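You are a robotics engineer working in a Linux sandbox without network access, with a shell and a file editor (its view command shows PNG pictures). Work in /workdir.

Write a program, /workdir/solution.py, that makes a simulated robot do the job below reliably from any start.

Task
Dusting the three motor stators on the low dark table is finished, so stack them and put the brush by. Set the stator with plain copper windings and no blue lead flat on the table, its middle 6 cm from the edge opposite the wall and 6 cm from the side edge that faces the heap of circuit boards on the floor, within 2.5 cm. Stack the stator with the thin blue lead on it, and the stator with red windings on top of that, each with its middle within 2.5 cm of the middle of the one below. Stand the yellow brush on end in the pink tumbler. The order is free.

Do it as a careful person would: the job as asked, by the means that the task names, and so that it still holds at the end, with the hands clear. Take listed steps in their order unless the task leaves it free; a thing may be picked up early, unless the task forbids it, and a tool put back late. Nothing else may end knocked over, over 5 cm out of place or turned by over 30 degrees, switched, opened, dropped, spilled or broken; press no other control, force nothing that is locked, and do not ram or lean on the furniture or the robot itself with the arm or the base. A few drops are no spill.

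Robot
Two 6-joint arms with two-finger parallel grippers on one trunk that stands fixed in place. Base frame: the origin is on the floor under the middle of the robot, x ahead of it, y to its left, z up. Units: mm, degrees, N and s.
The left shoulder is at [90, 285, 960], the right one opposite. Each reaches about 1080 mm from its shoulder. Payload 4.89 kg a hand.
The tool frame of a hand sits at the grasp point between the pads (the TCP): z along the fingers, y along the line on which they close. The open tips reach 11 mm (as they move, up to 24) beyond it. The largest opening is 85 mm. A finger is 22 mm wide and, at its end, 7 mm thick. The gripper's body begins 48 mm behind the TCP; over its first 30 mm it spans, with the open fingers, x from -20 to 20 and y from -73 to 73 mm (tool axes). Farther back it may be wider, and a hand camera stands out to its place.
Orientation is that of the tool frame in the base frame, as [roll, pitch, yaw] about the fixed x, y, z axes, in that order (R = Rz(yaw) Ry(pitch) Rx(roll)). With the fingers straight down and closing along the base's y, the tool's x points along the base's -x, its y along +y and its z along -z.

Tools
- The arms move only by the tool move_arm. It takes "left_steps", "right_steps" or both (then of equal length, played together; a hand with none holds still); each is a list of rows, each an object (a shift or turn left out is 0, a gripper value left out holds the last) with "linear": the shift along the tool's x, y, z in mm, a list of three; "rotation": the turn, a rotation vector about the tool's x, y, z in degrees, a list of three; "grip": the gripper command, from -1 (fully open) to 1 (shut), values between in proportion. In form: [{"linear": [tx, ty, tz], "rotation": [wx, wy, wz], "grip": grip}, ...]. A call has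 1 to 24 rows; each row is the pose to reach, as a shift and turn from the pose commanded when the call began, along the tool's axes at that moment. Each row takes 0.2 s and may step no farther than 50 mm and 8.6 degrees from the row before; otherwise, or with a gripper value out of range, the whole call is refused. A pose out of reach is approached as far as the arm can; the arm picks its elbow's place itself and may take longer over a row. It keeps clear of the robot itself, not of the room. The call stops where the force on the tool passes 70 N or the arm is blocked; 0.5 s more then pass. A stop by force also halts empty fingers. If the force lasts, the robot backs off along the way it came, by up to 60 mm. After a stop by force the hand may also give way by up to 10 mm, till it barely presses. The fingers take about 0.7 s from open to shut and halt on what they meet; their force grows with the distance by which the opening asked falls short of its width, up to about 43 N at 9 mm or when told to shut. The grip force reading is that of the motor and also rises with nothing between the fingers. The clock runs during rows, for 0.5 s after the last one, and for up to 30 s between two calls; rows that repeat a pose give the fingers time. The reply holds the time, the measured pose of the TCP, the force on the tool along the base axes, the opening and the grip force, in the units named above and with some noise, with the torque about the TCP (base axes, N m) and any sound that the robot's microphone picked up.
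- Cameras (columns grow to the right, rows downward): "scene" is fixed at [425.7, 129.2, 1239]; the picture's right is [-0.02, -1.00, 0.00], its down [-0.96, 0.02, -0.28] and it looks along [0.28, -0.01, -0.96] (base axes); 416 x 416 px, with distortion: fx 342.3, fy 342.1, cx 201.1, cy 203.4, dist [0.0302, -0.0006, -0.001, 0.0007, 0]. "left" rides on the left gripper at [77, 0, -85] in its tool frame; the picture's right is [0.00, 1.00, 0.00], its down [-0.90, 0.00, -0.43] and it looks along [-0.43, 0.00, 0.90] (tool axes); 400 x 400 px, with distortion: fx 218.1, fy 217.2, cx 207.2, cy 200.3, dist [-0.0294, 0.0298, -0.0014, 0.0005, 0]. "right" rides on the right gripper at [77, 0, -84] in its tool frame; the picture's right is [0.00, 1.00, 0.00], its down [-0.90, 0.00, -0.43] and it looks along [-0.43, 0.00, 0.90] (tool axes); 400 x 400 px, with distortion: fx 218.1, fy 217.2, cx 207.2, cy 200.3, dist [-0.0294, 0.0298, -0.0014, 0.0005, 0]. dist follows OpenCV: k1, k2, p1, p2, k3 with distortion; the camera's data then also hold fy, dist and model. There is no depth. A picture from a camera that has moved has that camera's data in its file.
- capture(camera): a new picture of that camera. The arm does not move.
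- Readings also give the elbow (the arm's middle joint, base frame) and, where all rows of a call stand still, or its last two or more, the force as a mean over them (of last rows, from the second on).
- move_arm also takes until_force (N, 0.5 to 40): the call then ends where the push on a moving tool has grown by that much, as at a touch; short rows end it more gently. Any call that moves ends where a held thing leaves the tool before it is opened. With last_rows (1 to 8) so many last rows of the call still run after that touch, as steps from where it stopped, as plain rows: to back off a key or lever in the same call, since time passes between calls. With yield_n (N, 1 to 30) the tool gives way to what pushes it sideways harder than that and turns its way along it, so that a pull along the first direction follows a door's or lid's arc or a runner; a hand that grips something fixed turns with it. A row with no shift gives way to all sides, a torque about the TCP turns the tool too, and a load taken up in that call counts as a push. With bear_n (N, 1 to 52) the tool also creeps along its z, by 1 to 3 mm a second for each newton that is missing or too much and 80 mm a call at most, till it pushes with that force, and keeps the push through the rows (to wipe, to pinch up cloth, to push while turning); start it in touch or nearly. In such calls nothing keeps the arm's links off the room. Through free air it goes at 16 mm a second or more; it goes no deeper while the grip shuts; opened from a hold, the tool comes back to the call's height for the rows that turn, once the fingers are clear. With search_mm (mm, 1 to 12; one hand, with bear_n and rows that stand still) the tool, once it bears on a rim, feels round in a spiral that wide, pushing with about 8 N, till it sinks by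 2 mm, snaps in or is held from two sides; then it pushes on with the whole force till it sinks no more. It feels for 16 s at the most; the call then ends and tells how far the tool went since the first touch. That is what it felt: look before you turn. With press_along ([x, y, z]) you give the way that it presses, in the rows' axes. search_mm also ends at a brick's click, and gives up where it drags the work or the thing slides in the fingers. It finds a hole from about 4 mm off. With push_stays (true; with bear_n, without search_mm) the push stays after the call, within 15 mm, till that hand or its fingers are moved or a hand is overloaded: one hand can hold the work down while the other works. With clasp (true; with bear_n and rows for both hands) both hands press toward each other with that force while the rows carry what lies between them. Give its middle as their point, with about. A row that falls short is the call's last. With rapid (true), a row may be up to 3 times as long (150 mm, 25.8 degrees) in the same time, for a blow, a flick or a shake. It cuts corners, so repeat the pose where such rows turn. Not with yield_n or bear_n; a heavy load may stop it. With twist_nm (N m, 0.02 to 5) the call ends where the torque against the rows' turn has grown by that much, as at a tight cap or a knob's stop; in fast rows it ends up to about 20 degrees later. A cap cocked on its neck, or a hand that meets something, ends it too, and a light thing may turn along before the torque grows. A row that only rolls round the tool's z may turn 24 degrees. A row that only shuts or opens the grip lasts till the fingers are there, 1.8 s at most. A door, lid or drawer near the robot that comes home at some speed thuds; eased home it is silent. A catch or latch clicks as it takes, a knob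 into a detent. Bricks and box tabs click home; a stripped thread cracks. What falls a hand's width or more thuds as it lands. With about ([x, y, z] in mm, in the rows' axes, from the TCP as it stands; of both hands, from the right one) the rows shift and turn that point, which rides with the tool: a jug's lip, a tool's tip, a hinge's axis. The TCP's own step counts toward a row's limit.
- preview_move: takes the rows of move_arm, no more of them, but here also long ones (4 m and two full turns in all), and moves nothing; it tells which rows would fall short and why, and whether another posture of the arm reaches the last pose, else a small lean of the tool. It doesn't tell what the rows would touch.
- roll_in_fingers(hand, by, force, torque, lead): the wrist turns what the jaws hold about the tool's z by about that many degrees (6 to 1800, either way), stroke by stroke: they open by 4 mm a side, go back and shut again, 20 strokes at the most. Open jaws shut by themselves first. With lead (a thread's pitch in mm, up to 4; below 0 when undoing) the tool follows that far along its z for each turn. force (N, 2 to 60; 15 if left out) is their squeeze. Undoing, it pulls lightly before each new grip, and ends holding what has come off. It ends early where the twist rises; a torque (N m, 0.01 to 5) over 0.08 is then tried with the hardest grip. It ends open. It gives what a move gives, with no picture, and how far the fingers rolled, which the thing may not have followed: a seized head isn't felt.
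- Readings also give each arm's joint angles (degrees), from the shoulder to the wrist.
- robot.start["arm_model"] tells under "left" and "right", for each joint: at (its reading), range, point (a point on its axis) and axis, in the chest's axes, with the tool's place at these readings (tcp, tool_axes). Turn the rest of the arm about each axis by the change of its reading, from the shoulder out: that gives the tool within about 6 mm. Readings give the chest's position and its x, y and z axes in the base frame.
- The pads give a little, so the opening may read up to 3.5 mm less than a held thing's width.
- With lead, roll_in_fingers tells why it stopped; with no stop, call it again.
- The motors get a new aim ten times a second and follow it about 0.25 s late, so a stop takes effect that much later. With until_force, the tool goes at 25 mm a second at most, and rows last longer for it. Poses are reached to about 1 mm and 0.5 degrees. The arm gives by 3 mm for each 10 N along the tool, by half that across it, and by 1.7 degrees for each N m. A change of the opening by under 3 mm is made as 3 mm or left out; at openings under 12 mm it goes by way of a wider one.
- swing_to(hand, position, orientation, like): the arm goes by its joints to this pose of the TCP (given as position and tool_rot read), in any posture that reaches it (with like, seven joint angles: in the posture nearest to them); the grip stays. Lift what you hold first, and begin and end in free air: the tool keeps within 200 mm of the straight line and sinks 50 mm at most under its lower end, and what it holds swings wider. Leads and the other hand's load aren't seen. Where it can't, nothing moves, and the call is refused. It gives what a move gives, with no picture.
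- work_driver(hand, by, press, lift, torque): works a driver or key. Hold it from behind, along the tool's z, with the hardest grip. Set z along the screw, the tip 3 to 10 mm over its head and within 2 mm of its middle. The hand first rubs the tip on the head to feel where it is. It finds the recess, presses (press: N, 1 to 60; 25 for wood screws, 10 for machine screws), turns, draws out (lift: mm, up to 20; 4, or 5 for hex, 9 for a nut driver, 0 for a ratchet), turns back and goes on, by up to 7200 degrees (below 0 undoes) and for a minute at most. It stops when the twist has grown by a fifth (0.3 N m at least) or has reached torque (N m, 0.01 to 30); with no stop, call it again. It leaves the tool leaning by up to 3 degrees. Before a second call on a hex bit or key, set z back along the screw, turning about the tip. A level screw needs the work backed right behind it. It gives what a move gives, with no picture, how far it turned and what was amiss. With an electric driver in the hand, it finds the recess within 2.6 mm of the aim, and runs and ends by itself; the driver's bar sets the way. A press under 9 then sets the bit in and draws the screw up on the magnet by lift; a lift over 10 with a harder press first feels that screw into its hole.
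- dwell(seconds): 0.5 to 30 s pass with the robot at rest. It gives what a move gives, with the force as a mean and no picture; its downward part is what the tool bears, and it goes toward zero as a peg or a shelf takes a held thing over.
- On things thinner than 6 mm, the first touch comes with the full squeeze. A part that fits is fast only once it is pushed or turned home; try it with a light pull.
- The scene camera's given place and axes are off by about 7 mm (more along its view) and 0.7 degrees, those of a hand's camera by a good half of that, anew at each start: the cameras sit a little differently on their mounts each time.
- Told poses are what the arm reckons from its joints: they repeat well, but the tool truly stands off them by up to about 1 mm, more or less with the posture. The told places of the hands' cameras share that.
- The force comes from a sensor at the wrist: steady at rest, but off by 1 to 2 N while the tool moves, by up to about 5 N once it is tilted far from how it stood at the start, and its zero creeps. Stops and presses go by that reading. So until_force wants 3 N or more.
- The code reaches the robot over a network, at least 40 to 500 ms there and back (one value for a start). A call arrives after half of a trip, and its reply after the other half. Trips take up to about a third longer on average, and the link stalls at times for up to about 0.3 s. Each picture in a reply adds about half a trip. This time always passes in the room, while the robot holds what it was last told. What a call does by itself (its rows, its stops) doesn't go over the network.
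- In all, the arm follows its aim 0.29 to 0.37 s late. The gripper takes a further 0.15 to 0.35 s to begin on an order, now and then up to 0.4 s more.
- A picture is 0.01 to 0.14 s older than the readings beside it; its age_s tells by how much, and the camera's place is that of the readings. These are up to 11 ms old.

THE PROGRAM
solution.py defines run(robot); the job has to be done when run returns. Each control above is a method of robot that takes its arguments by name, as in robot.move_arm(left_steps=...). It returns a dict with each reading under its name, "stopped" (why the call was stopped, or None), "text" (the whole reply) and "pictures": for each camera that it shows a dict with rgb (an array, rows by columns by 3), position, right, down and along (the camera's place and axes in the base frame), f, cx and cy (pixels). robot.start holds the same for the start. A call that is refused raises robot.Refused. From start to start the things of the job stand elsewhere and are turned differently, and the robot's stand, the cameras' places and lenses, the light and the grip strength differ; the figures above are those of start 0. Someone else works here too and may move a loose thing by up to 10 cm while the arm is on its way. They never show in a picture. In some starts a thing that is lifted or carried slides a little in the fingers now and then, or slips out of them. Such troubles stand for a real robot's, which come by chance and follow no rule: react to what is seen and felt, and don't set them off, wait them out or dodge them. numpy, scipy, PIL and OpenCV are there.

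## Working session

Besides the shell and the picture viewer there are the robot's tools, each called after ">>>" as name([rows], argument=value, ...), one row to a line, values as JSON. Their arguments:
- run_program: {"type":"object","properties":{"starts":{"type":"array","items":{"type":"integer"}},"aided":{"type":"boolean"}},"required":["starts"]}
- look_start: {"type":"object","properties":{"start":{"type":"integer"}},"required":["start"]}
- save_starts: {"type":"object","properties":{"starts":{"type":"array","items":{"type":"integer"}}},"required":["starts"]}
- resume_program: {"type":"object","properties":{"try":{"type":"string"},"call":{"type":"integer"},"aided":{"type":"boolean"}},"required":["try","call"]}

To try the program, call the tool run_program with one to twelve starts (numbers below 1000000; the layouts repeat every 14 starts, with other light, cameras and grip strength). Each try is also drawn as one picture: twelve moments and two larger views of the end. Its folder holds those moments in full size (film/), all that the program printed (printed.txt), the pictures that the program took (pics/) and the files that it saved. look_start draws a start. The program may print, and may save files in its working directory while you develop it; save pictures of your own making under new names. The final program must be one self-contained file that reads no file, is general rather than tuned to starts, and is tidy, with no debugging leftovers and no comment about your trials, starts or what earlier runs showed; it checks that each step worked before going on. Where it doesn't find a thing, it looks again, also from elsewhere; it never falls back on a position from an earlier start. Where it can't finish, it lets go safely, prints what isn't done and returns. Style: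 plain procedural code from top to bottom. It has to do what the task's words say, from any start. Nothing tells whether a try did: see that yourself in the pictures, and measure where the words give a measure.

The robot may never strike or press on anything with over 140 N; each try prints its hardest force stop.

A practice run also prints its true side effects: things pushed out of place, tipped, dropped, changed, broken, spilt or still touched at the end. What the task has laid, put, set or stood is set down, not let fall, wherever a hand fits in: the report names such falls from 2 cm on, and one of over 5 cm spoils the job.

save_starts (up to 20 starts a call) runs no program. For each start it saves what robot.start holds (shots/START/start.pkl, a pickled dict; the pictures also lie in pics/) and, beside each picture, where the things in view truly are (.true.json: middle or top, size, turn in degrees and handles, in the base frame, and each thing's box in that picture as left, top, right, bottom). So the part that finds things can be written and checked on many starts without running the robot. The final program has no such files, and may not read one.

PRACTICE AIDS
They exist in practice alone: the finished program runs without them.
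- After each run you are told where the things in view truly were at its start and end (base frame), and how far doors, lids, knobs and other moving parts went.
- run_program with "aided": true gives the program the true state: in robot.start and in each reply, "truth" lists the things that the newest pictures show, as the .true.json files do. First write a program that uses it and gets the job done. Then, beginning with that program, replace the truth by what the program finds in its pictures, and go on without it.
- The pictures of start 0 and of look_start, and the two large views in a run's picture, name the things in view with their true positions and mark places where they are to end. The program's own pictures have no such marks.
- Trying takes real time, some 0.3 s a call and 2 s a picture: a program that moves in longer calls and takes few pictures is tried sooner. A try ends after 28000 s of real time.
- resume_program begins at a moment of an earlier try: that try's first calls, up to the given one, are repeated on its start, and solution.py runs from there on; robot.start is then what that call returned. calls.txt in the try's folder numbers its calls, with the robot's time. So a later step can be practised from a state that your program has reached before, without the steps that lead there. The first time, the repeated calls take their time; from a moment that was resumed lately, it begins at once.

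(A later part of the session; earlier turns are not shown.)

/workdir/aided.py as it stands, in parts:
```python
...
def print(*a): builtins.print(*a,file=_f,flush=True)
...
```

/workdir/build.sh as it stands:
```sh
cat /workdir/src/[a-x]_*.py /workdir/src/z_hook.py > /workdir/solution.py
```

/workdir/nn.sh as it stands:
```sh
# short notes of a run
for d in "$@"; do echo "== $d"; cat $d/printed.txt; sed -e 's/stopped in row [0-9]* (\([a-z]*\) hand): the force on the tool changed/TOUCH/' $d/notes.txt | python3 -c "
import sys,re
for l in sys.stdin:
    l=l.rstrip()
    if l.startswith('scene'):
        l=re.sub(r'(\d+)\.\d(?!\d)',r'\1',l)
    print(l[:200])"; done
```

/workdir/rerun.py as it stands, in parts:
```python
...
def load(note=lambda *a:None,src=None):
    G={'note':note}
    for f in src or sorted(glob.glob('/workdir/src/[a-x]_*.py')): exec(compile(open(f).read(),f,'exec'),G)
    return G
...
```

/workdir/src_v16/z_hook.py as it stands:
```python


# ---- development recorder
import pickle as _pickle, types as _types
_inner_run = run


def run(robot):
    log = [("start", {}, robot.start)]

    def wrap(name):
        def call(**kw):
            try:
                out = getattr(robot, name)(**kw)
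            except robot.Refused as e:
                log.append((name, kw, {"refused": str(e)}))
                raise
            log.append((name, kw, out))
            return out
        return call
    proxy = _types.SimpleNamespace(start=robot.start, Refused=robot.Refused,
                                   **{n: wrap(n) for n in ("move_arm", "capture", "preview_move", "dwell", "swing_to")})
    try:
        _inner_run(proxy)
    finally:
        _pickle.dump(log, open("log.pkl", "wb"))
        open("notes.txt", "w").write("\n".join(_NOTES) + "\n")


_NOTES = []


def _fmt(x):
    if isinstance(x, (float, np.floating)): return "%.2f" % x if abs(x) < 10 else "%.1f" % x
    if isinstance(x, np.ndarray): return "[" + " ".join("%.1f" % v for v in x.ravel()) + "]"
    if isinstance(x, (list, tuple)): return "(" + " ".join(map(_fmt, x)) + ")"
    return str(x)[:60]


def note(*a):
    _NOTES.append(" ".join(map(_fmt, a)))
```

>>> run_program(starts=[0,1,2,3,111], aided=true)

```text
start 0: the program crashed; ended at 0 s after 0 calls; force stops 0; side effects: none; picture: runs/017_start0/film.png
truly, at the start (base frame, mm): copper stator middle [639.0, 125.0, 326.0], turned -107.0 degrees; low table middle [732.0, 190.0, 150.0], turned -90.0 degrees; stator with a blue lead middle [723.0, 21.0, 324.0], turned -156.0 degrees; red stator middle [725.0, 271.0, 319.0], turned -128.0 degrees; yellow brush middle [544.0, 183.0, 305.0], turned 12.0 degrees; pink tumbler middle [838.0, 34.0, 349.0], turned 87.0 degrees; small red screwdriver middle [724.0, 358.0, 306.0], turned 8.0 degrees; plastic lever middle [668.0, 338.0, 303.0], turned 7.0 degrees; yellow screwdriver middle [788.0, 278.0, 309.0], turned -45.0 degrees; brown screwdriver middle [716.0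, 211.0, 313.0], turned -32.0 degrees; remote control middle [814.0, 290.0, 311.0], turned -49.0 degrees; adapter cord middle [928.0, -16.0, 391.0]; small dark blue capacitor middle [648.0, 227.0, 305.0], turned -20.0 degrees; pale blue box capacitor middle [633.0, 231.0, 302.0], turned -38.0 degrees; white capacitor middle [608.0, 232.0, 303.0], turned -82.0 degrees; ceramic resistor middle [657.0, 218.0, 302.0], turned 2.0 degrees
truly, at the end (base frame, mm): copper stator middle [639.0, 125.0, 326.0], turned -107.0 degrees; low table middle [732.0, 190.0, 150.0], turned -90.0 degrees; stator with a blue lead middle [723.0, 21.0, 324.0], turned -156.0 degrees; red stator middle [725.0, 271.0, 319.0], turned -128.0 degrees; yellow brush middle [544.0, 183.0, 305.0], turned 12.0 degrees; pink tumbler middle [838.0, 34.0, 349.0], turned 87.0 degrees; small red screwdriver middle [724.0, 358.0, 306.0], turned 8.0 degrees; plastic lever middle [668.0, 338.0, 303.0], turned 7.0 degrees; yellow screwdriver middle [788.0, 278.0, 309.0], turned -45.0 degrees; brown screwdriver middle [716.0, 211.0, 313.0], turned -32.0 degrees; remote control middle [814.0, 290.0, 311.0], turned -49.0 degrees; adapter cord middle [928.0, -16.0, 391.0]; small dark blue capacitor middle [648.0, 227.0, 305.0], turned -20.0 degrees; pale blue box capacitor middle [633.0, 231.0, 302.0], turned -38.0 degrees; white capacitor middle [608.0, 232.0, 303.0], turned -82.0 degrees; ceramic resistor middle [657.0, 218.0, 302.0], turned 2.0 degrees
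Traceback (most recent call last):
  File "solution.py", line 1275, in run
    cop = T["copper stator"]["middle"]; tab = T["low table"]["middle"]
          ~~~~~~~~~~~~~~~~~~^^^^^^^^^^
KeyError: 'middle'

start 1: the program crashed; ended at 0 s after 0 calls; force stops 0; side effects: none; picture: runs/017_start1/film.png
truly, at the start (base frame, mm): copper stator middle [632.0, 16.0, 326.0], turned 124.0 degrees; low table middle [732.0, 140.0, 150.0], turned -90.0 degrees; stator with a blue lead middle [737.0, 1.0, 324.0], turned -98.0 degrees; red stator middle [725.0, 221.0, 319.0], turned -128.0 degrees; yellow brush middle [544.0, 133.0, 305.0], turned 12.0 degrees; pink tumbler middle [868.0, -30.0, 349.0], turned -10.0 degrees; plastic lever middle [668.0, 288.0, 303.0], turned 7.0 degrees; small red screwdriver middle [724.0, 308.0, 306.0], turned 8.0 degrees; brown screwdriver middle [716.0, 161.0, 313.0], turned -32.0 degrees; yellow screwdriver middle [788.0, 228.0, 309.0], turned -45.0 degrees; white capacitor middle [608.0, 182.0, 303.0], turned -82.0 degrees; small dark blue capacitor middle [648.0, 177.0, 305.0], turned -20.0 degrees; pale blue box capacitor middle [633.0, 181.0, 302.0], turned -38.0 degrees; small dark blue capacitor middle [625.0, 173.0, 303.0], turned -15.0 degrees; small black capacitor middle [627.0, 165.0, 303.0], turned 7.0 degrees; ceramic resistor middle [657.0, 168.0, 302.0], turned 2.0 degrees
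truly, at the end (base frame, mm): copper stator middle [632.0, 16.0, 326.0], turned 124.0 degrees; low table middle [732.0, 140.0, 150.0], turned -90.0 degrees; stator with a blue lead middle [737.0, 1.0, 324.0], turned -98.0 degrees; red stator middle [725.0, 221.0, 319.0], turned -128.0 degrees; yellow brush middle [544.0, 133.0, 305.0], turned 12.0 degrees; pink tumbler middle [868.0, -30.0, 349.0], turned -10.0 degrees; plastic lever middle [668.0, 288.0, 303.0], turned 7.0 degrees; small red screwdriver middle [724.0, 308.0, 306.0], turned 8.0 degrees; brown screwdriver middle [716.0, 161.0, 313.0], turned -32.0 degrees; yellow screwdriver middle [788.0, 228.0, 309.0], turned -45.0 degrees; white capacitor middle [608.0, 182.0, 303.0], turned -82.0 degrees; small dark blue capacitor middle [648.0, 177.0, 305.0], turned -20.0 degrees; pale blue box capacitor middle [633.0, 181.0, 302.0], turned -38.0 degrees; small dark blue capacitor middle [625.0, 173.0, 303.0], turned -15.0 degrees; small black capacitor middle [627.0, 165.0, 303.0], turned 7.0 degrees; ceramic resistor middle [657.0, 168.0, 302.0], turned 2.0 degrees
Traceback (most recent call last):
  File "solution.py", line 1275, in run
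    cop = T["copper stator"]["middle"]; tab = T["low table"]["middle"]
          ~~~~~~~~~~~~~~~~~~^^^^^^^^^^
KeyError: 'middle'

start 2: the program crashed; ended at 0 s after 0 calls; force stops 0; side effects: none; picture: runs/017_start2/film.png
truly, at the start (base frame, mm): copper stator middle [645.0, -7.0, 326.0], turned -56.0 degrees; low table middle [732.0, 140.0, 150.0], turned -90.0 degrees; stator with a blue lead middle [737.0, 1.0, 324.0], turned -98.0 degrees; red stator middle [725.0, 221.0, 319.0], turned -128.0 degrees; yellow brush middle [544.0, 133.0, 305.0], turned 12.0 degrees; pink tumbler middle [870.0, -20.0, 349.0], turned -90.0 degrees; brown screwdriver middle [716.0, 161.0, 313.0], turned -32.0 degrees; plastic lever middle [668.0, 288.0, 303.0], turned 7.0 degrees; small dark blue capacitor middle [648.0, 177.0, 305.0], turned -20.0 degrees; pale blue box capacitor middle [633.0, 181.0, 302.0], turned -38.0 degrees; white capacitor middle [608.0, 182.0, 303.0], turned -82.0 degrees; small dark blue capacitor middle [625.0, 173.0, 303.0], turned -15.0 degrees; small red screwdriver middle [724.0, 308.0, 306.0], turned 8.0 degrees; yellow screwdriver middle [788.0, 228.0, 309.0], turned -45.0 degrees; ceramic resistor middle [657.0, 168.0, 302.0], turned 2.0 degrees; beige plastic scrap middle [678.0, 156.0, 304.0], turned -70.0 degrees
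truly, at the end (base frame, mm): copper stator middle [645.0, -7.0, 326.0], turned -56.0 degrees; low table middle [732.0, 140.0, 150.0], turned -90.0 degrees; stator with a blue lead middle [737.0, 1.0, 324.0], turned -98.0 degrees; red stator middle [725.0, 221.0, 319.0], turned -128.0 degrees; yellow brush middle [544.0, 133.0, 305.0], turned 12.0 degrees; pink tumbler middle [870.0, -20.0, 349.0], turned -90.0 degrees; brown screwdriver middle [716.0, 161.0, 313.0], turned -32.0 degrees; plastic lever middle [668.0, 288.0, 303.0], turned 7.0 degrees; small dark blue capacitor middle [648.0, 177.0, 305.0], turned -20.0 degrees; pale blue box capacitor middle [633.0, 181.0, 302.0], turned -38.0 degrees; white capacitor middle [608.0, 182.0, 303.0], turned -82.0 degrees; small dark blue capacitor middle [625.0, 173.0, 303.0], turned -15.0 degrees; small red screwdriver middle [724.0, 308.0, 306.0], turned 8.0 degrees; yellow screwdriver middle [788.0, 228.0, 309.0], turned -45.0 degrees; ceramic resistor middle [657.0, 168.0, 302.0], turned 2.0 degrees; beige plastic scrap middle [678.0, 156.0, 304.0], turned -70.0 degrees
Traceback (most recent call last):
  File "solution.py", line 1275, in run
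    cop = T["copper stator"]["middle"]; tab = T["low table"]["middle"]
          ~~~~~~~~~~~~~~~~~~^^^^^^^^^^
KeyError: 'middle'

start 3: the program crashed; ended at 0 s after 0 calls; force stops 0; side effects: none; picture: runs/017_start3/film.png
truly, at the start (base frame, mm): copper stator middle [619.0, -70.0, 326.0], turned 93.0 degrees; low table middle [732.0, 90.0, 150.0], turned -90.0 degrees; stator with a blue lead middle [760.0, -66.0, 324.0], turned -2.0 degrees; red stator middle [725.0, 171.0, 319.0], turned -128.0 degrees; yellow brush middle [544.0, 83.0, 305.0], turned 12.0 degrees; pink tumbler middle [870.0, -70.0, 349.0], turned -90.0 degrees; small red screwdriver middle [724.0, 258.0, 306.0], turned 8.0 degrees; adapter cord middle [928.0, -116.0, 391.0]; plastic lever middle [668.0, 238.0, 303.0], turned 7.0 degrees; yellow screwdriver middle [788.0, 178.0, 309.0], turned -45.0 degrees; brown screwdriver middle [716.0, 111.0, 313.0], turned -32.0 degrees; remote control middle [814.0, 190.0, 311.0], turned -49.0 degrees; small dark blue capacitor middle [648.0, 127.0, 305.0], turned -20.0 degrees; pale blue box capacitor middle [633.0, 131.0, 302.0], turned -38.0 degrees
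truly, at the end (base frame, mm): copper stator middle [619.0, -70.0, 326.0], turned 93.0 degrees; low table middle [732.0, 90.0, 150.0], turned -90.0 degrees; stator with a blue lead middle [760.0, -66.0, 324.0], turned -2.0 degrees; red stator middle [725.0, 171.0, 319.0], turned -128.0 degrees; yellow brush middle [544.0, 83.0, 305.0], turned 12.0 degrees; pink tumbler middle [870.0, -70.0, 349.0], turned -90.0 degrees; small red screwdriver middle [724.0, 258.0, 306.0], turned 8.0 degrees; adapter cord middle [928.0, -116.0, 391.0]; plastic lever middle [668.0, 238.0, 303.0], turned 7.0 degrees; yellow screwdriver middle [788.0, 178.0, 309.0], turned -45.0 degrees; brown screwdriver middle [716.0, 111.0, 313.0], turned -32.0 degrees; remote control middle [814.0, 190.0, 311.0], turned -49.0 degrees; small dark blue capacitor middle [648.0, 127.0, 305.0], turned -20.0 degrees; pale blue box capacitor middle [633.0, 131.0, 302.0], turned -38.0 degrees
Traceback (most recent call last):
  File "solution.py", line 1275, in run
    cop = T["copper stator"]["middle"]; tab = T["low table"]["middle"]
          ~~~~~~~~~~~~~~~~~~^^^^^^^^^^
KeyError: 'middle'

start 111: the program crashed; ended at 0 s after 0 calls; force stops 0; side effects: none; picture: runs/017_start111/film.png
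truly, at the start (base frame, mm): copper stator middle [639.0, 75.0, 326.0], turned -107.0 degrees; low table middle [732.0, 140.0, 150.0], turned -90.0 degrees; stator with a blue lead middle [644.0, -27.0, 324.0], turned -149.0 degrees; red stator middle [725.0, 221.0, 319.0], turned -128.0 degrees; yellow brush middle [544.0, 133.0, 305.0], turned 12.0 degrees; pink tumbler middle [870.0, -20.0, 349.0], turned -90.0 degrees; plastic lever middle [668.0, 288.0, 303.0], turned 7.0 degrees; small red screwdriver middle [724.0, 308.0, 306.0], turned 8.0 degrees; brown screwdriver middle [716.0, 161.0, 313.0], turned -32.0 degrees; white capacitor middle [608.0, 182.0, 303.0], turned -82.0 degrees; pale blue box capacitor middle [633.0, 181.0, 302.0], turned -38.0 degrees; yellow screwdriver middle [788.0, 228.0, 309.0], turned -45.0 degrees; ceramic resistor middle [657.0, 168.0, 302.0], turned 2.0 degrees; adapter cord middle [928.0, -66.0, 391.0]
truly, at the end (base frame, mm): copper stator middle [639.0, 75.0, 326.0], turned -107.0 degrees; low table middle [732.0, 140.0, 150.0], turned -90.0 degrees; stator with a blue lead middle [644.0, -27.0, 324.0], turned -149.0 degrees; red stator middle [725.0, 221.0, 319.0], turned -128.0 degrees; yellow brush middle [544.0, 133.0, 305.0], turned 12.0 degrees; pink tumbler middle [870.0, -20.0, 349.0], turned -90.0 degrees; plastic lever middle [668.0, 288.0, 303.0], turned 7.0 degrees; small red screwdriver middle [724.0, 308.0, 306.0], turned 8.0 degrees; brown screwdriver middle [716.0, 161.0, 313.0], turned -32.0 degrees; white capacitor middle [608.0, 182.0, 303.0], turned -82.0 degrees; pale blue box capacitor middle [633.0, 181.0, 302.0], turned -38.0 degrees; yellow screwdriver middle [788.0, 228.0, 309.0], turned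 -45.0 degrees; ceramic resistor middle [657.0, 168.0, 302.0], turned 2.0 degrees; adapter cord middle [928.0, -66.0, 391.0]
Traceback (most recent call last):
  File "solution.py", line 1275, in run
    cop = T["copper stator"]["middle"]; tab = T["low table"]["middle"]
          ~~~~~~~~~~~~~~~~~~^^^^^^^^^^
KeyError: 'middle'
```

```bash
cd /workdir && python3 - <<'E'
import pickle
log=pickle.load(open('runs/015_start0/log.pkl','rb')); t=log[0][2]['truth'][0]; print(t)
key=[k for k in t if isinstance(t[k],list) and len(t[k])==3][0]; print(key)
s=open('src/z_hook.py').read().replace('cop = T["copper stator"]["middle"]; tab = T["low table"]["middle"]','cop = T["copper stator"]["%s"]'%key)
open('src/z_hook.py','w').write(s)
E
sh build.sh; tail -32 solution.py | head -8
```

```text
{'name': 'copper stator', 'centre': [639.0, 125.0, 326.0], 'size': [67.0, 63.0, 52.0], 'yaw': -107.0, 'tilt': 0, 'foot_top_z': [300.0, 351.0]}
centre
def run(robot):
    g = globals()
    T = {t["name"]: t for t in robot.start["truth"]}
    cop = T["copper stator"]["centre"]
    mode = {(639, 125): "A", (632, 16): "B", (645, -7): "C", (619, -70): "D"}.get((round(cop[0]), round(cop[1])), "N")
    note("mode", mode)
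    def nth(name, ns, fn, cond=lambda *a: True):
        old, c = g[name], [0]
```

>>> run_program(starts=[0,1,2,3,111], aided=true)

```text
start 0: the program ran to its end; ended at 1115 s after 596 calls; force stops 0; side effects: yellow chip tipped; yellow chip on the floor; yellow chip was pushed out of place; picture: runs/018_start0/film.png
truly, at the start (base frame, mm): copper stator middle [639.0, 125.0, 326.0], turned -107.0 degrees; low table middle [732.0, 190.0, 150.0], turned -90.0 degrees; stator with a blue lead middle [723.0, 21.0, 324.0], turned -156.0 degrees; red stator middle [725.0, 271.0, 319.0], turned -128.0 degrees; yellow brush middle [544.0, 183.0, 305.0], turned 12.0 degrees; pink tumbler middle [838.0, 34.0, 349.0], turned 87.0 degrees; small red screwdriver middle [724.0, 358.0, 306.0], turned 8.0 degrees; plastic lever middle [668.0, 338.0, 303.0], turned 7.0 degrees; yellow screwdriver middle [788.0, 278.0, 309.0], turned -45.0 degrees; brown screwdriver middle [716.0, 211.0, 313.0], turned -32.0 degrees; remote control middle [814.0, 290.0, 311.0], turned -49.0 degrees; adapter cord middle [928.0, -16.0, 391.0]; small dark blue capacitor middle [648.0, 227.0, 305.0], turned -20.0 degrees; pale blue box capacitor middle [633.0, 231.0, 302.0], turned -38.0 degrees; white capacitor middle [608.0, 232.0, 303.0], turned -82.0 degrees; ceramic resistor middle [657.0, 218.0, 302.0], turned 2.0 degrees
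truly, at the end (base frame, mm): copper stator middle [593.0, 50.0, 326.0], turned -106.0 degrees; low table middle [732.0, 190.0, 150.0], turned -90.0 degrees; stator with a blue lead middle [586.0, 38.0, 373.0], turned -128.0 degrees; red stator middle [596.0, 50.0, 413.0], turned -128.0 degrees; yellow brush middle [532.0, 174.0, 310.0], turned 8.0 degrees; pink tumbler middle [867.0, 21.0, 349.0], turned 91.0 degrees; plastic lever middle [668.0, 338.0, 303.0], turned 7.0 degrees; small red screwdriver middle [724.0, 358.0, 306.0], turned 8.0 degrees; brown screwdriver middle [716.0, 211.0, 313.0], turned -32.0 degrees; white capacitor middle [608.0, 232.0, 303.0], turned -82.0 degrees; yellow screwdriver middle [788.0, 278.0, 309.0], turned -45.0 degrees; pale blue box capacitor middle [633.0, 231.0, 302.0], turned -38.0 degrees
Not done: the brush does not stand in the tumbler

start 1: the program ran to its end; ended at 308 s after 150 calls; force stops 0; side effects: none; picture: runs/018_start1/film.png
truly, at the start (base frame, mm): copper stator middle [632.0, 16.0, 326.0], turned 124.0 degrees; low table middle [732.0, 140.0, 150.0], turned -90.0 degrees; stator with a blue lead middle [737.0, 1.0, 324.0], turned -98.0 degrees; red stator middle [725.0, 221.0, 319.0], turned -128.0 degrees; yellow brush middle [544.0, 133.0, 305.0], turned 12.0 degrees; pink tumbler middle [868.0, -30.0, 349.0], turned -10.0 degrees; plastic lever middle [668.0, 288.0, 303.0], turned 7.0 degrees; small red screwdriver middle [724.0, 308.0, 306.0], turned 8.0 degrees; brown screwdriver middle [716.0, 161.0, 313.0], turned -32.0 degrees; yellow screwdriver middle [788.0, 228.0, 309.0], turned -45.0 degrees; white capacitor middle [608.0, 182.0, 303.0], turned -82.0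 degrees; small dark blue capacitor middle [648.0, 177.0, 305.0], turned -20.0 degrees; pale blue box capacitor middle [633.0, 181.0, 302.0], turned -38.0 degrees; small dark blue capacitor middle [625.0, 173.0, 303.0], turned -15.0 degrees; small black capacitor middle [627.0, 165.0, 303.0], turned 7.0 degrees; ceramic resistor middle [657.0, 168.0, 302.0], turned 2.0 degrees
truly, at the end (base frame, mm): copper stator middle [592.0, -3.0, 326.0], turned 124.0 degrees; low table middle [732.0, 140.0, 150.0], turned -90.0 degrees; stator with a blue lead middle [634.0, 55.0, 325.0], turned -128.0 degrees; red stator middle [725.0, 221.0, 319.0], turned -128.0 degrees; yellow brush middle [881.0, -43.0, 382.0], turned 145.0 degrees; pink tumbler middle [868.0, -30.0, 349.0], turned -10.0 degrees; plastic lever middle [668.0, 288.0, 303.0], turned 7.0 degrees; small red screwdriver middle [724.0, 308.0, 306.0], turned 8.0 degrees
Not done: the blue stator is not in its place in the stack
Not done: the red stator is not in its place in the stack
Not done: the job was broken off (ValueError('forced'))

start 2: the program ran to its end; ended at 471 s after 233 calls; force stops 0; side effects: none; picture: runs/018_start2/film.png
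truly, at the start (base frame, mm): copper stator middle [645.0, -7.0, 326.0], turned -56.0 degrees; low table middle [732.0, 140.0, 150.0], turned -90.0 degrees; stator with a blue lead middle [737.0, 1.0, 324.0], turned -98.0 degrees; red stator middle [725.0, 221.0, 319.0], turned -128.0 degrees; yellow brush middle [544.0, 133.0, 305.0], turned 12.0 degrees; pink tumbler middle [870.0, -20.0, 349.0], turned -90.0 degrees; brown screwdriver middle [716.0, 161.0, 313.0], turned -32.0 degrees; plastic lever middle [668.0, 288.0, 303.0], turned 7.0 degrees; small dark blue capacitor middle [648.0, 177.0, 305.0], turned -20.0 degrees; pale blue box capacitor middle [633.0, 181.0, 302.0], turned -38.0 degrees; white capacitor middle [608.0, 182.0, 303.0], turned -82.0 degrees; small dark blue capacitor middle [625.0, 173.0, 303.0], turned -15.0 degrees; small red screwdriver middle [724.0, 308.0, 306.0], turned 8.0 degrees; yellow screwdriver middle [788.0, 228.0, 309.0], turned -45.0 degrees; ceramic resistor middle [657.0, 168.0, 302.0], turned 2.0 degrees; beige plastic scrap middle [678.0, 156.0, 304.0], turned -70.0 degrees
truly, at the end (base frame, mm): copper stator middle [589.0, 3.0, 326.0], turned -56.0 degrees; low table middle [732.0, 140.0, 150.0], turned -90.0 degrees; stator with a blue lead middle [578.0, -10.0, 373.0], turned -128.0 degrees; red stator middle [586.0, 1.0, 413.0], turned -143.0 degrees; yellow brush middle [887.0, -29.0, 382.0], turned 147.0 degrees; pink tumbler middle [870.0, -20.0, 349.0], turned -90.0 degrees; plastic lever middle [668.0, 288.0, 303.0], turned 7.0 degrees; small red screwdriver middle [724.0, 308.0, 306.0], turned 8.0 degrees

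start 3: the program ran to its end; ended at 478 s after 246 calls; force stops 0; side effects: none; picture: runs/018_start3/film.png
truly, at the start (base frame, mm): copper stator middle [619.0, -70.0, 326.0], turned 93.0 degrees; low table middle [732.0, 90.0, 150.0], turned -90.0 degrees; stator with a blue lead middle [760.0, -66.0, 324.0], turned -2.0 degrees; red stator middle [725.0, 171.0, 319.0], turned -128.0 degrees; yellow brush middle [544.0, 83.0, 305.0], turned 12.0 degrees; pink tumbler middle [870.0, -70.0, 349.0], turned -90.0 degrees; small red screwdriver middle [724.0, 258.0, 306.0], turned 8.0 degrees; adapter cord middle [928.0, -116.0, 391.0]; plastic lever middle [668.0, 238.0, 303.0], turned 7.0 degrees; yellow screwdriver middle [788.0, 178.0, 309.0], turned -45.0 degrees; brown screwdriver middle [716.0, 111.0, 313.0], turned -32.0 degrees; remote control middle [814.0, 190.0, 311.0], turned -49.0 degrees; small dark blue capacitor middle [648.0, 127.0, 305.0], turned -20.0 degrees; pale blue box capacitor middle [633.0, 131.0, 302.0], turned -38.0 degrees
truly, at the end (base frame, mm): copper stator middle [592.0, -52.0, 326.0], turned 100.0 degrees; low table middle [732.0, 90.0, 150.0], turned -90.0 degrees; stator with a blue lead middle [604.0, -40.0, 373.0], turned 43.0 degrees; red stator middle [593.0, -49.0, 413.0], turned -128.0 degrees; yellow brush middle [544.0, 83.0, 305.0], turned 12.0 degrees; pink tumbler middle [870.0, -70.0, 349.0], turned -90.0 degrees
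Not done: the brush does not stand in the tumbler

start 111: the program ran to its end; ended at 373 s after 212 calls; force stops 0; side effects: none; picture: runs/018_start111/film.png
truly, at the start (base frame, mm): copper stator middle [639.0, 75.0, 326.0], turned -107.0 degrees; low table middle [732.0, 140.0, 150.0], turned -90.0 degrees; stator with a blue lead middle [644.0, -27.0, 324.0], turned -149.0 degrees; red stator middle [725.0, 221.0, 319.0], turned -128.0 degrees; yellow brush middle [544.0, 133.0, 305.0], turned 12.0 degrees; pink tumbler middle [870.0, -20.0, 349.0], turned -90.0 degrees; plastic lever middle [668.0, 288.0, 303.0], turned 7.0 degrees; small red screwdriver middle [724.0, 308.0, 306.0], turned 8.0 degrees; brown screwdriver middle [716.0, 161.0, 313.0], turned -32.0 degrees; white capacitor middle [608.0, 182.0, 303.0], turned -82.0 degrees; pale blue box capacitor middle [633.0, 181.0, 302.0], turned -38.0 degrees; yellow screwdriver middle [788.0, 228.0, 309.0], turned -45.0 degrees; ceramic resistor middle [657.0, 168.0, 302.0], turned 2.0 degrees; adapter cord middle [928.0, -66.0, 391.0]
truly, at the end (base frame, mm): copper stator middle [594.0, 0.0, 326.0], turned -107.0 degrees; low table middle [732.0, 140.0, 150.0], turned -90.0 degrees; stator with a blue lead middle [582.0, -13.0, 373.0], turned -135.0 degrees; red stator middle [593.0, -4.0, 413.0], turned -128.0 degrees; yellow brush middle [886.0, -28.0, 382.0], turned 147.0 degrees; pink tumbler middle [870.0, -20.0, 349.0], turned -90.0 degrees; plastic lever middle [668.0, 288.0, 303.0], turned 7.0 degrees; small red screwdriver middle [724.0, 308.0, 306.0], turned 8.0 degrees
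```

```bash
cd /workdir && sh nn.sh runs/018_start0 | cut -c1-150; cat btrack.py
```

```text
== runs/018_start0
Not done: the brush does not stand in the tumbler
mode A
FORCED fit_table 1
FORCED heap_side 1
FORCED find_lying_brush 1
scene [838 34 398] 0.77 0.01 [0 0 0 0 0] 0.00 None ((red [725 271 333] 28 0.80 0.19 0.00) (copper [637 122 343] 30 0.78 0.04 0.00) (blue [736 25 337] 
scene [840 34 398] 0.77 0.00 [544 183 306 11 -0] 0.82 flat ((red [726 271 333] 28 0.80 0.20 0.00) (copper [638 124 344] 30 0.77 0.04 0.00) (blue [736 
brush plan left 19.8 [32.0 7.0 55.0] -16.3 8
brush hover [1.3 -0.1 0.1] 0.86
FORCED insert_brush 1
scene [838 34 398] 0.77 0.01 [538 181 305 11 -0] 0.83 flat ((red [725 271 333] 28 0.80 0.20 0.00) (copper [637 122 342] 30 0.78 0.04 0.00) (blue [736 
brush plan left 19.8 [32.0 7.0 55.0] -16.4 8
brush hover [2.2 0.7 -0.1] 0.86
held [36.1 6.6 16.8] 2.32
look [-2.0 0.0 0.0] 0.61 -16.4 8 -3.38
in [847.5 31.2 433.2] [847.9 30.8 438.6] 425.9 TOUCH
hidden 0.71 0.72
held [34.6 6.7 18.4] 0.08
look [0.0 0.0 0.0] 0.51 -16.4 8 -2.26
in [847.5 31.2 434.8] [848.0 30.6 435.8] 426.1 TOUCH
hidden 0.77 0.52
held [37.2 6.3 17.5] 0.26
look [2.0 0.0 0.0] 0.55 -16.4 8 -2.75
in [847.3 31.3 431.8] [847.5 30.6 435.6] 426.0 TOUCH
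hidden 0.76 0.63
held [37.4 6.3 17.6] 0.01
look [0.0 0.0 0.0] 0.52 -16.4 8 -2.40
in [847.2 31.3 431.6] [848.2 31.6 435.6] 426.0 TOUCH
hidden 0.87 0.62
held [38.2 6.2 17.6] 0.07
look [2.0 0.0 0.0] 0.52 -16.4 8 -2.45
in [847.2 31.3 430.7] [847.5 31.1 435.8] 426.0 TOUCH
hidden 0.82 0.59
held [37.8 6.2 18.2] 0.02
look [0.0 0.0 0.0] 0.52 -16.4 8 -2.41
in [847.1 31.3 431.1] [848.0 30.6 435.8] 426.1 TOUCH
hidden 0.80 0.61
scene [840 34 398] 0.78 0.01 [528 177 312 10 9] 0.73 on edge ((red [725 271 332] 28 0.80 0.19 0.00) (copper [637 122 342] 30 0.79 0.04 0.00) (blue [73
brush plan left 35.3 [32.0 7.0 65.0] -16.3 14
brush hover [3.6 1.1 0.3] 0.88
held [37.5 9.4 29.6] 225.2
look [-4.0 0.0 0.0] 0.60 -16.3 14 4.93
held [38.4 6.0 0.6] 650.6
look [-4.0 0.0 0.0] 0.63 -16.3 14 4.93
held [38.4 7.8 17.0] 294.7
look [-4.0 0.0 0.0] 0.61 -16.3 14 4.93
held [34.6 8.0 18.3] 204.7
look [-4.0 0.0 0.0] 0.64 -16.3 14 4.93
held [42.1 5.0 -1.8] 390.7
look [-4.0 0.0 0.0] 0.60 -16.3 14 4.93
held [31.2 7.6 45.9] 1.27
look [-4.0 0.0 0.0] 0.62 -16.3 14 4.93
in [846.6 32.1 437.5] [846.5 31.8 523.8] 426.1 TOUCH
scene [840 34 398] 0.78 0.01 [529 176 312 9 9] 0.74 on edge ((red [725 271 332] 28 0.80 0.20 0.00) (copper [637 122 343] 30 0.78 0.04 0.00) (blue [736
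brush plan left 35.2 [32.0 7.0 65.0] -16.3 14
brush hover [4.1 0.9 0.2] 0.88
held [37.9 7.7 15.8] 318.6
look [-4.0 0.0 0.0] 0.60 -16.3 14 4.93
held [30.5 7.8 45.0] 2.27
look [-4.0 0.0 0.0] 0.62 -16.3 14 4.93
in [846.7 32.0 438.5] [847.6 32.3 445.0] 426.2 TOUCH
hidden 0.99 1.00
held [13.8 10.2 57.9] 8.70
look [24.0 -14.0 0.0] 0.58 -16.3 8 -5.26
held [38.8 15.1 62.7] 58.9
look [0.0 0.0 0.0] 0.61 -16.5 8 -2.70
held [38.7 12.4 33.2] 459.3
look [0.0 0.0 0.0] 0.62 -16.5 8 -2.70
held [40.0 5.9 1.0] 792.1
look [0.0 0.0 0.0] 0.61 -16.5 8 -2.70
scene [868 20 398] 0.76 0.01 [530 174 312 9 9] 0.73 on edge ((red [725 271 333] 28 0.80 0.19 0.00) (copper [637 122 343] 30 0.78 0.04 0.00) (blue [736
brush plan left 78.8 [32.0 7.0 60.0] -31.3 14
brush hover [3.4 1.0 0.6] 0.87
held [44.9 3.3 -12.3] 102.0
look [-4.0 2.0 0.0] 0.57 -31.3 14 12.9
held [-2.2 -5.0 -67.6] 789.5
look [-4.0 0.0 0.0] 0.62 -31.3 14 12.9
held [42.0 4.8 -5.7] 44.5
look [-4.0 2.0 0.0] 0.58 -31.3 14 12.9
held [24.7 9.1 -20.1] 146.1
look [-4.0 0.0 0.0] 0.60 -31.3 14 12.9
held [47.2 1.6 -18.9] 55.6
look [-4.0 0.0 0.0] 0.59 -31.3 14 12.9
held [32.5 6.1 -40.0] 166.5
look [-4.0 0.0 0.0] 0.62 -31.3 14 12.9
scene [868 20 398] 0.75 0.01 [530 174 313 8 9] 0.73 on edge ((red [725 271 333] 28 0.80 0.19 0.00) (copper [637 122 343] 30 0.78 0.04 0.00) (blue [735
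brush plan left 76.1 [32.0 7.0 60.0] -31.3 14
brush hover [3.7 0.5 0.4] 0.87
held [42.3 5.6 2.2] 890.1
look [-4.0 2.0 0.0] 0.59 -31.3 14 12.9
held [37.9 9.3 26.3] 310.6
look [-4.0 0.0 0.0] 0.60 -31.3 14 12.9
held [26.5 7.7 -4.4] 797.9
look [-4.0 0.0 0.0] 0.57 -31.3 14 12.9
held [31.7 6.8 -34.8] 310.1
look [-4.0 0.0 0.0] 0.61 -31.3 14 12.9
held [46.8 2.0 -16.3] 123.7
look [-4.0 0.0 0.0] 0.58 -31.3 14 12.9
held [24.0 8.4 -0.2] 929.6
look [-4.0 0.0 0.0] 0.61 -31.3 14 12.9
scene [868 20 398] 0.75 0.01 [528 173 312 7 10] 0.74 on edge ((red [725 271 332] 28 0.80 0.19 0.00) (copper [637 122 342] 30 0.78 0.04 0.00) (blue [73
inspect copper [636.9 123.0 343.6] 0.80 300.0 74 0.31
plan left 0.00 [636.9 123.0 332.0] [-180.0 0.0 -106.0] 84 [591.7 48.3 377.0] 345.0 74.0
hover [-0.3 0.8 0.0]
around [-0.8 -2.9 0.0] 0.72
slide [3.0 -0.0 -12.0] [-0.0 -0.0 -0.0] 0.73
slide [3.0 -0.0 -12.0] [-0.0 -0.0 -0.0] 0.73
down [591.7 48.3 332.0] [592.3 48.9 332.2] TOUCH
scene [868 20 398] 0.75 0.01 [528 173 312 7 9] 0.73 on edge ((red [725 271 333] 28 0.80 0.20 0.00) (copper [591 47 341] 30 0.74 0.04 0.00) (blue [735 
inspect blue [734.4 26.5 341.7] 0.71 300.0 24 0.36
plan left 37.9 [734.4 26.5 332.0] [-180.0 0.0 -156.0] 78 [658.3 101.7 377.0] 345.0 39.0
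hover None
scene [868 20 398] 0.75 0.01 [528 173 313 7 10] 0.74 on edge ((red [725 271 332] 28 0.79 0.19 0.00) (copper [591 47 341] 30 0.73 0.04 0.00) (blue [733
inspect blue [732.6 88.3 341.4] 0.71 300.0 22 0.41
plan left 5.72 [732.6 88.3 332.0] [-180.0 0.0 -158.0] 78 [644.3 115.3 377.0] 345.0 52.0
hover [0.1 0.2 0.0]
around [-0.0 -0.0 0.0] 0.43
slide [0.0 0.0 -5.0] [-0.0 -0.0 -0.0] 0.46
slide [0.0 0.0 -5.0] [-0.0 -0.0 -0.0] 0.43
FORCED follow_ring 1
below None
down [732.6 88.3 332.0] [732.7 88.4 332.7] TOUCH
scene [868 20 398] 0.75 0.01 [528 173 313 7 9] 0.74 on edge ((red [725 271 333] 28 0.80 0.19 0.00) (copper [591 47 342] 30 0.74 0.04 0.00) (blue [734 
inspect blue [732.5 88.6 341.1] 0.70 300.0 22 0.39
plan left 5.52 [732.5 88.6 332.0] [-180.0 0.0 -158.0] 78 [644.7 115.2 377.0] 345.0 52.0
hover [0.7 -0.4 0.0]
around [1.9 0.7 -0.0] 0.42
slide [-2.0 -0.0 -5.0] [-0.0 -0.0 -0.0] 0.46
slide [-2.0 -0.0 -5.0] [-0.0 -0.0 -0.0] 0.44
below [1.4 0.7 0.0]
down [593.1 48.1 380.0] [593.4 47.9 381.4] TOUCH
scene [868 20 398] 0.75 0.01 [529 173 312 7 9] 0.74 on edge ((red [725 271 332] 28 0.80 0.20 0.00) (blue [593 47 385] 26 0.63 0.02 0.33)) [877 63 436]
inspect red [724.8 270.6 335.9] 0.85 300.0 52 0.50
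plan left 2.11 [724.8 270.6 332.0] [-180.0 0.0 -128.0] 78 [646.7 115.1 377.0] 345.0 52.0
hover [0.0 0.5 0.0]
around [-0.0 -0.0 0.0] 0.76
slide [0.0 0.0 -2.0] [-0.0 -0.0 -0.0] 0.76
slide [0.0 0.0 -2.0] [-0.0 -0.0 -5.0] 0.78
below [1.1 1.4 0.0]
down [594.8 48.7 430.0] [594.8 49.7 432.5] TOUCH
scene [868 20 398] 0.75 0.01 [529 172 312 7 9] 0.74 on edge ((red [596 48 426] 28 0.74 0.19 0.08)) [888 58 436]
scene [868 22 398] 0.72 0.01 [531 174 314 7 9] 0.75 on edge ((red [597 50 427] 28 0.78 0.19 0.19)) [911 36 436]
scene [868 20 398] 0.73 0.00 [528 173 312 8 9] 0.73 on edge ((red [596 48 426] 28 0.72 0.18 0.16)) [892 26 436]
scene [868 20 398] 0.71 0.00 [530 174 314 7 9] 0.75 on edge ((red [597 50 428] 27 0.74 0.19 0.03)) [868 53 436]
scene [868 20 398] 0.75 0.00 [529 173 312 7 9] 0.74 on edge ((red [596 48 426] 28 0.73 0.19 0.10)) [882 29 436]
import pickle,sys,re
for d in sys.argv[1:]:
    print('==',d)
    log=pickle.load(open(d+'/log.pkl','rb')); last=None; o=[]
    for i,(n,kw,r) in enumerate(log):
        if 'left_position' in r: rd=r
        for t in r.get('truth',[]) or []:
            if t['name']=='yellow brush':
                k=(tuple(round(v) for v in t['centre']),round(t['yaw']),t['tilt'])
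                if last is None or max(abs(a-b) for a,b in zip(k[0],last[0]))>3: o.append('%d:%s y%d t%d'%(i,k[0],k[1],k[2])); last=k
    print(' | '.join(o[:14]))
    L=[l.strip() for l in open(d+'/notes.txt')]
    o=[]
    for l in L:
        if l.startswith('scene'): l='S '+' '.join(l.split()[5:12])
        elif not re.match('brush|INJ|held|look|in |hidden',l): continue
        if not o or o[-1][:20]!=l[:20]: o.append(l[:62])
    print(' | '.join(o[:18]))
```

View /workdir/runs/018_start0/film.png

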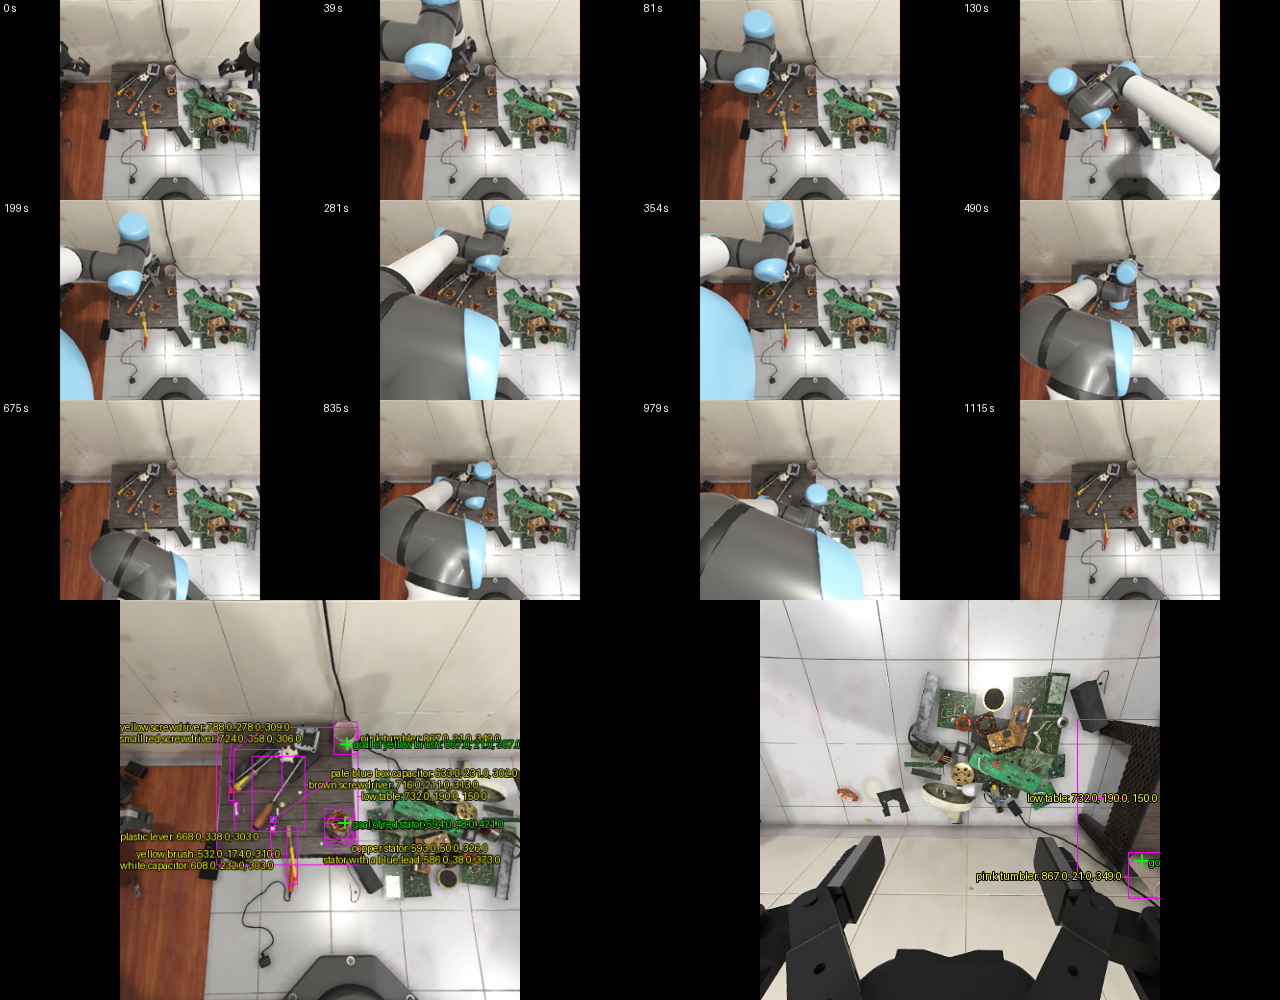

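```bash
cd /workdir && python3 - <<'E'
import pickle,numpy as np,cv2
log=pickle.load(open('runs/018_start0/log.pkl','rb'))
ims=[];k=0
for i,(n,kw,r) in enumerate(log):
    if 'left_position' in r: rd=r
    if n=='capture' and kw['camera']=='left' and rd['left_finger_gap']<30:
        T={t['name']:t for t in r.get('truth',[])}
        b=T.get('yellow brush',{})
        print(k,i,rd['left_position'],rd['left_tool_rot'],rd['left_finger_gap'],b.get('centre'),b.get('yaw'),b.get('tilt'),T.get('pink tumbler',{}).get('centre'))
        im=r['pictures']['left']['rgb'][...,::-1].copy(); cv2.putText(im,str(i),(5,20),0,0.7,(0,0,255),2); ims.append((i,im)); k+=1
pickle.dump(ims,open('/tmp/ims.pkl','wb'))
sel=[ims[j][1] for j in (0,1,3,12,13,17,18,19,20)]
cv2.imwrite('/tmp/v.png',np.vstack([np.hstack(sel[j:j+3]) for j in (0,3,6)]))
E
```

```text
0 121 [735.1, -4.1, 554.2] [179.9, 47.0, 163.5] 16.5 [766.0, -13.0, 510.0] -16.0 115 [838.0, 34.0, 349.0]
1 125 [847.9, 30.8, 438.6] [180.0, 9.2, 163.5] 16.5 [847.0, 31.0, 384.0] 164.0 78 [838.0, 34.0, 349.0]
2 128 [775.6, 120.7, 553.4] [179.9, 8.6, 163.5] 16.5 [773.0, 122.0, 498.0] 163.0 77 [838.0, 34.0, 349.0]
3 132 [848.0, 30.6, 435.8] [-179.7, 10.1, 163.6] 16.5 [848.0, 31.0, 384.0] 165.0 79 [838.0, 34.0, 349.0]
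4 135 [738.8, -5.4, 553.6] [-179.8, 10.9, 164.1] 16.5 [739.0, -6.0, 502.0] 166.0 80 [838.0, 34.0, 349.0]
5 139 [847.5, 30.6, 435.6] [-179.9, 9.4, 163.5] 16.5 [847.0, 31.0, 384.0] 164.0 78 [838.0, 34.0, 349.0]
6 142 [775.2, 119.5, 550.4] [-179.8, 9.4, 163.5] 15.9 [774.0, 120.0, 499.0] 164.0 78 [838.0, 34.0, 349.0]
7 146 [848.2, 31.6, 435.6] [-179.9, 9.7, 163.5] 15.9 [848.0, 32.0, 384.0] 164.0 79 [838.0, 34.0, 349.0]
8 149 [738.2, -5.7, 550.8] [-179.6, 9.4, 164.1] 15.9 [737.0, -6.0, 499.0] 166.0 78 [838.0, 34.0, 349.0]
9 153 [847.5, 31.1, 435.8] [-179.9, 9.7, 163.5] 15.9 [847.0, 32.0, 384.0] 163.0 79 [838.0, 34.0, 349.0]
10 156 [774.8, 120.2, 550.1] [179.8, 9.6, 164.0] 15.9 [774.0, 121.0, 498.0] 162.0 78 [838.0, 34.0, 349.0]
11 160 [848.0, 30.6, 435.8] [179.9, 10.3, 163.6] 15.9 [848.0, 31.0, 384.0] 162.0 79 [838.0, 34.0, 349.0]
12 195 [750.2, -8.1, 551.4] [179.7, 50.8, 163.7] 9.7 [746.0, -6.0, 497.0] 163.0 89 [838.0, 34.0, 349.0]
13 197 [786.5, 118.5, 552.0] [-179.6, 51.0, 163.8] 9.7 [782.0, 120.0, 498.0] 165.0 90 [838.0, 34.0, 349.0]
14 199 [749.7, -7.7, 550.7] [179.6, 51.3, 163.6] 9.7 [746.0, -6.0, 497.0] 163.0 90 [838.0, 34.0, 349.0]
15 201 [786.4, 117.5, 551.6] [-180.0, 50.8, 163.8] 9.7 [782.0, 119.0, 498.0] 164.0 90 [838.0, 34.0, 349.0]
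16 203 [749.5, -7.1, 551.5] [-180.0, 50.8, 163.8] 9.7 [745.0, -6.0, 497.0] 164.0 90 [838.0, 34.0, 349.0]
17 205 [787.0, 117.5, 551.6] [179.9, 51.4, 163.2] 9.7 [784.0, 119.0, 498.0] 163.0 90 [838.0, 34.0, 349.0]
18 242 [750.3, -7.2, 551.8] [179.8, 51.1, 163.9] 9.7 [748.0, -6.0, 497.0] 164.0 90 [839.0, 34.0, 349.0]
19 244 [786.4, 117.7, 550.9] [-179.3, 50.8, 164.1] 9.7 [784.0, 119.0, 496.0] 166.0 90 [839.0, 34.0, 349.0]
20 250 [847.6, 32.3, 445.0] [179.9, 37.2, 163.6] 9.7 [828.0, 38.0, 395.0] 163.0 88 [867.0, 21.0, 349.0]
21 253 [737.9, -4.7, 556.8] [180.0, 37.1, 163.7] 9.7 [719.0, 1.0, 507.0] 163.0 89 [867.0, 21.0, 349.0]
22 255 [797.8, 107.9, 574.8] [179.6, 49.9, 163.3] 9.7 [790.0, 111.0, 522.0] 163.0 89 [867.0, 21.0, 349.0]
23 257 [761.2, -17.9, 574.9] [-179.6, 50.0, 163.9] 9.7 [754.0, -16.0, 522.0] 164.0 89 [867.0, 21.0, 349.0]
24 259 [798.6, 107.5, 574.7] [179.7, 49.9, 163.3] 9.7 [791.0, 110.0, 521.0] 163.0 89 [867.0, 21.0, 349.0]
25 292 [770.1, 2.6, 551.3] [179.7, 46.1, 148.5] 9.7 [767.0, 5.0, 497.0] 150.0 90 [867.0, 21.0, 349.0]
26 294 [837.8, 115.2, 551.4] [180.0, 45.7, 148.8] 9.7 [834.0, 118.0, 498.0] 151.0 90 [867.0, 21.0, 349.0]
27 296 [770.2, 3.0, 552.8] [-179.8, 46.4, 148.9] 9.7 [767.0, 5.0, 499.0] 151.0 90 [867.0, 21.0, 349.0]
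28 298 [838.6, 114.7, 552.0] [179.7, 45.7, 148.2] 9.7 [835.0, 117.0, 498.0] 149.0 89 [867.0, 21.0, 349.0]
29 300 [770.2, 2.7, 552.7] [-179.7, 46.0, 149.1] 9.7 [766.0, 5.0, 499.0] 151.0 90 [867.0, 21.0, 349.0]
30 302 [838.6, 114.9, 551.9] [-179.7, 46.0, 148.6] 9.7 [834.0, 117.0, 498.0] 150.0 90 [867.0, 21.0, 349.0]
31 335 [770.0, 3.0, 551.1] [179.8, 45.7, 148.2] 9.7 [767.0, 6.0, 497.0] 147.0 89 [867.0, 21.0, 349.0]
32 337 [837.6, 114.7, 552.2] [179.8, 45.7, 148.7] 9.7 [834.0, 118.0, 498.0] 147.0 89 [867.0, 21.0, 349.0]
33 339 [770.3, 3.0, 552.0] [-179.9, 46.5, 148.9] 9.7 [767.0, 5.0, 498.0] 148.0 89 [867.0, 21.0, 349.0]
34 341 [839.5, 114.6, 551.9] [-179.9, 45.8, 148.8] 9.7 [835.0, 118.0, 498.0] 148.0 89 [867.0, 21.0, 349.0]
35 343 [769.5, 2.8, 551.9] [179.7, 46.2, 148.1] 9.7 [766.0, 6.0, 498.0] 146.0 89 [867.0, 21.0, 349.0]
36 345 [837.6, 115.7, 551.3] [-179.4, 46.0, 149.4] 9.7 [833.0, 118.0, 497.0] 150.0 90 [867.0, 21.0, 349.0]
```

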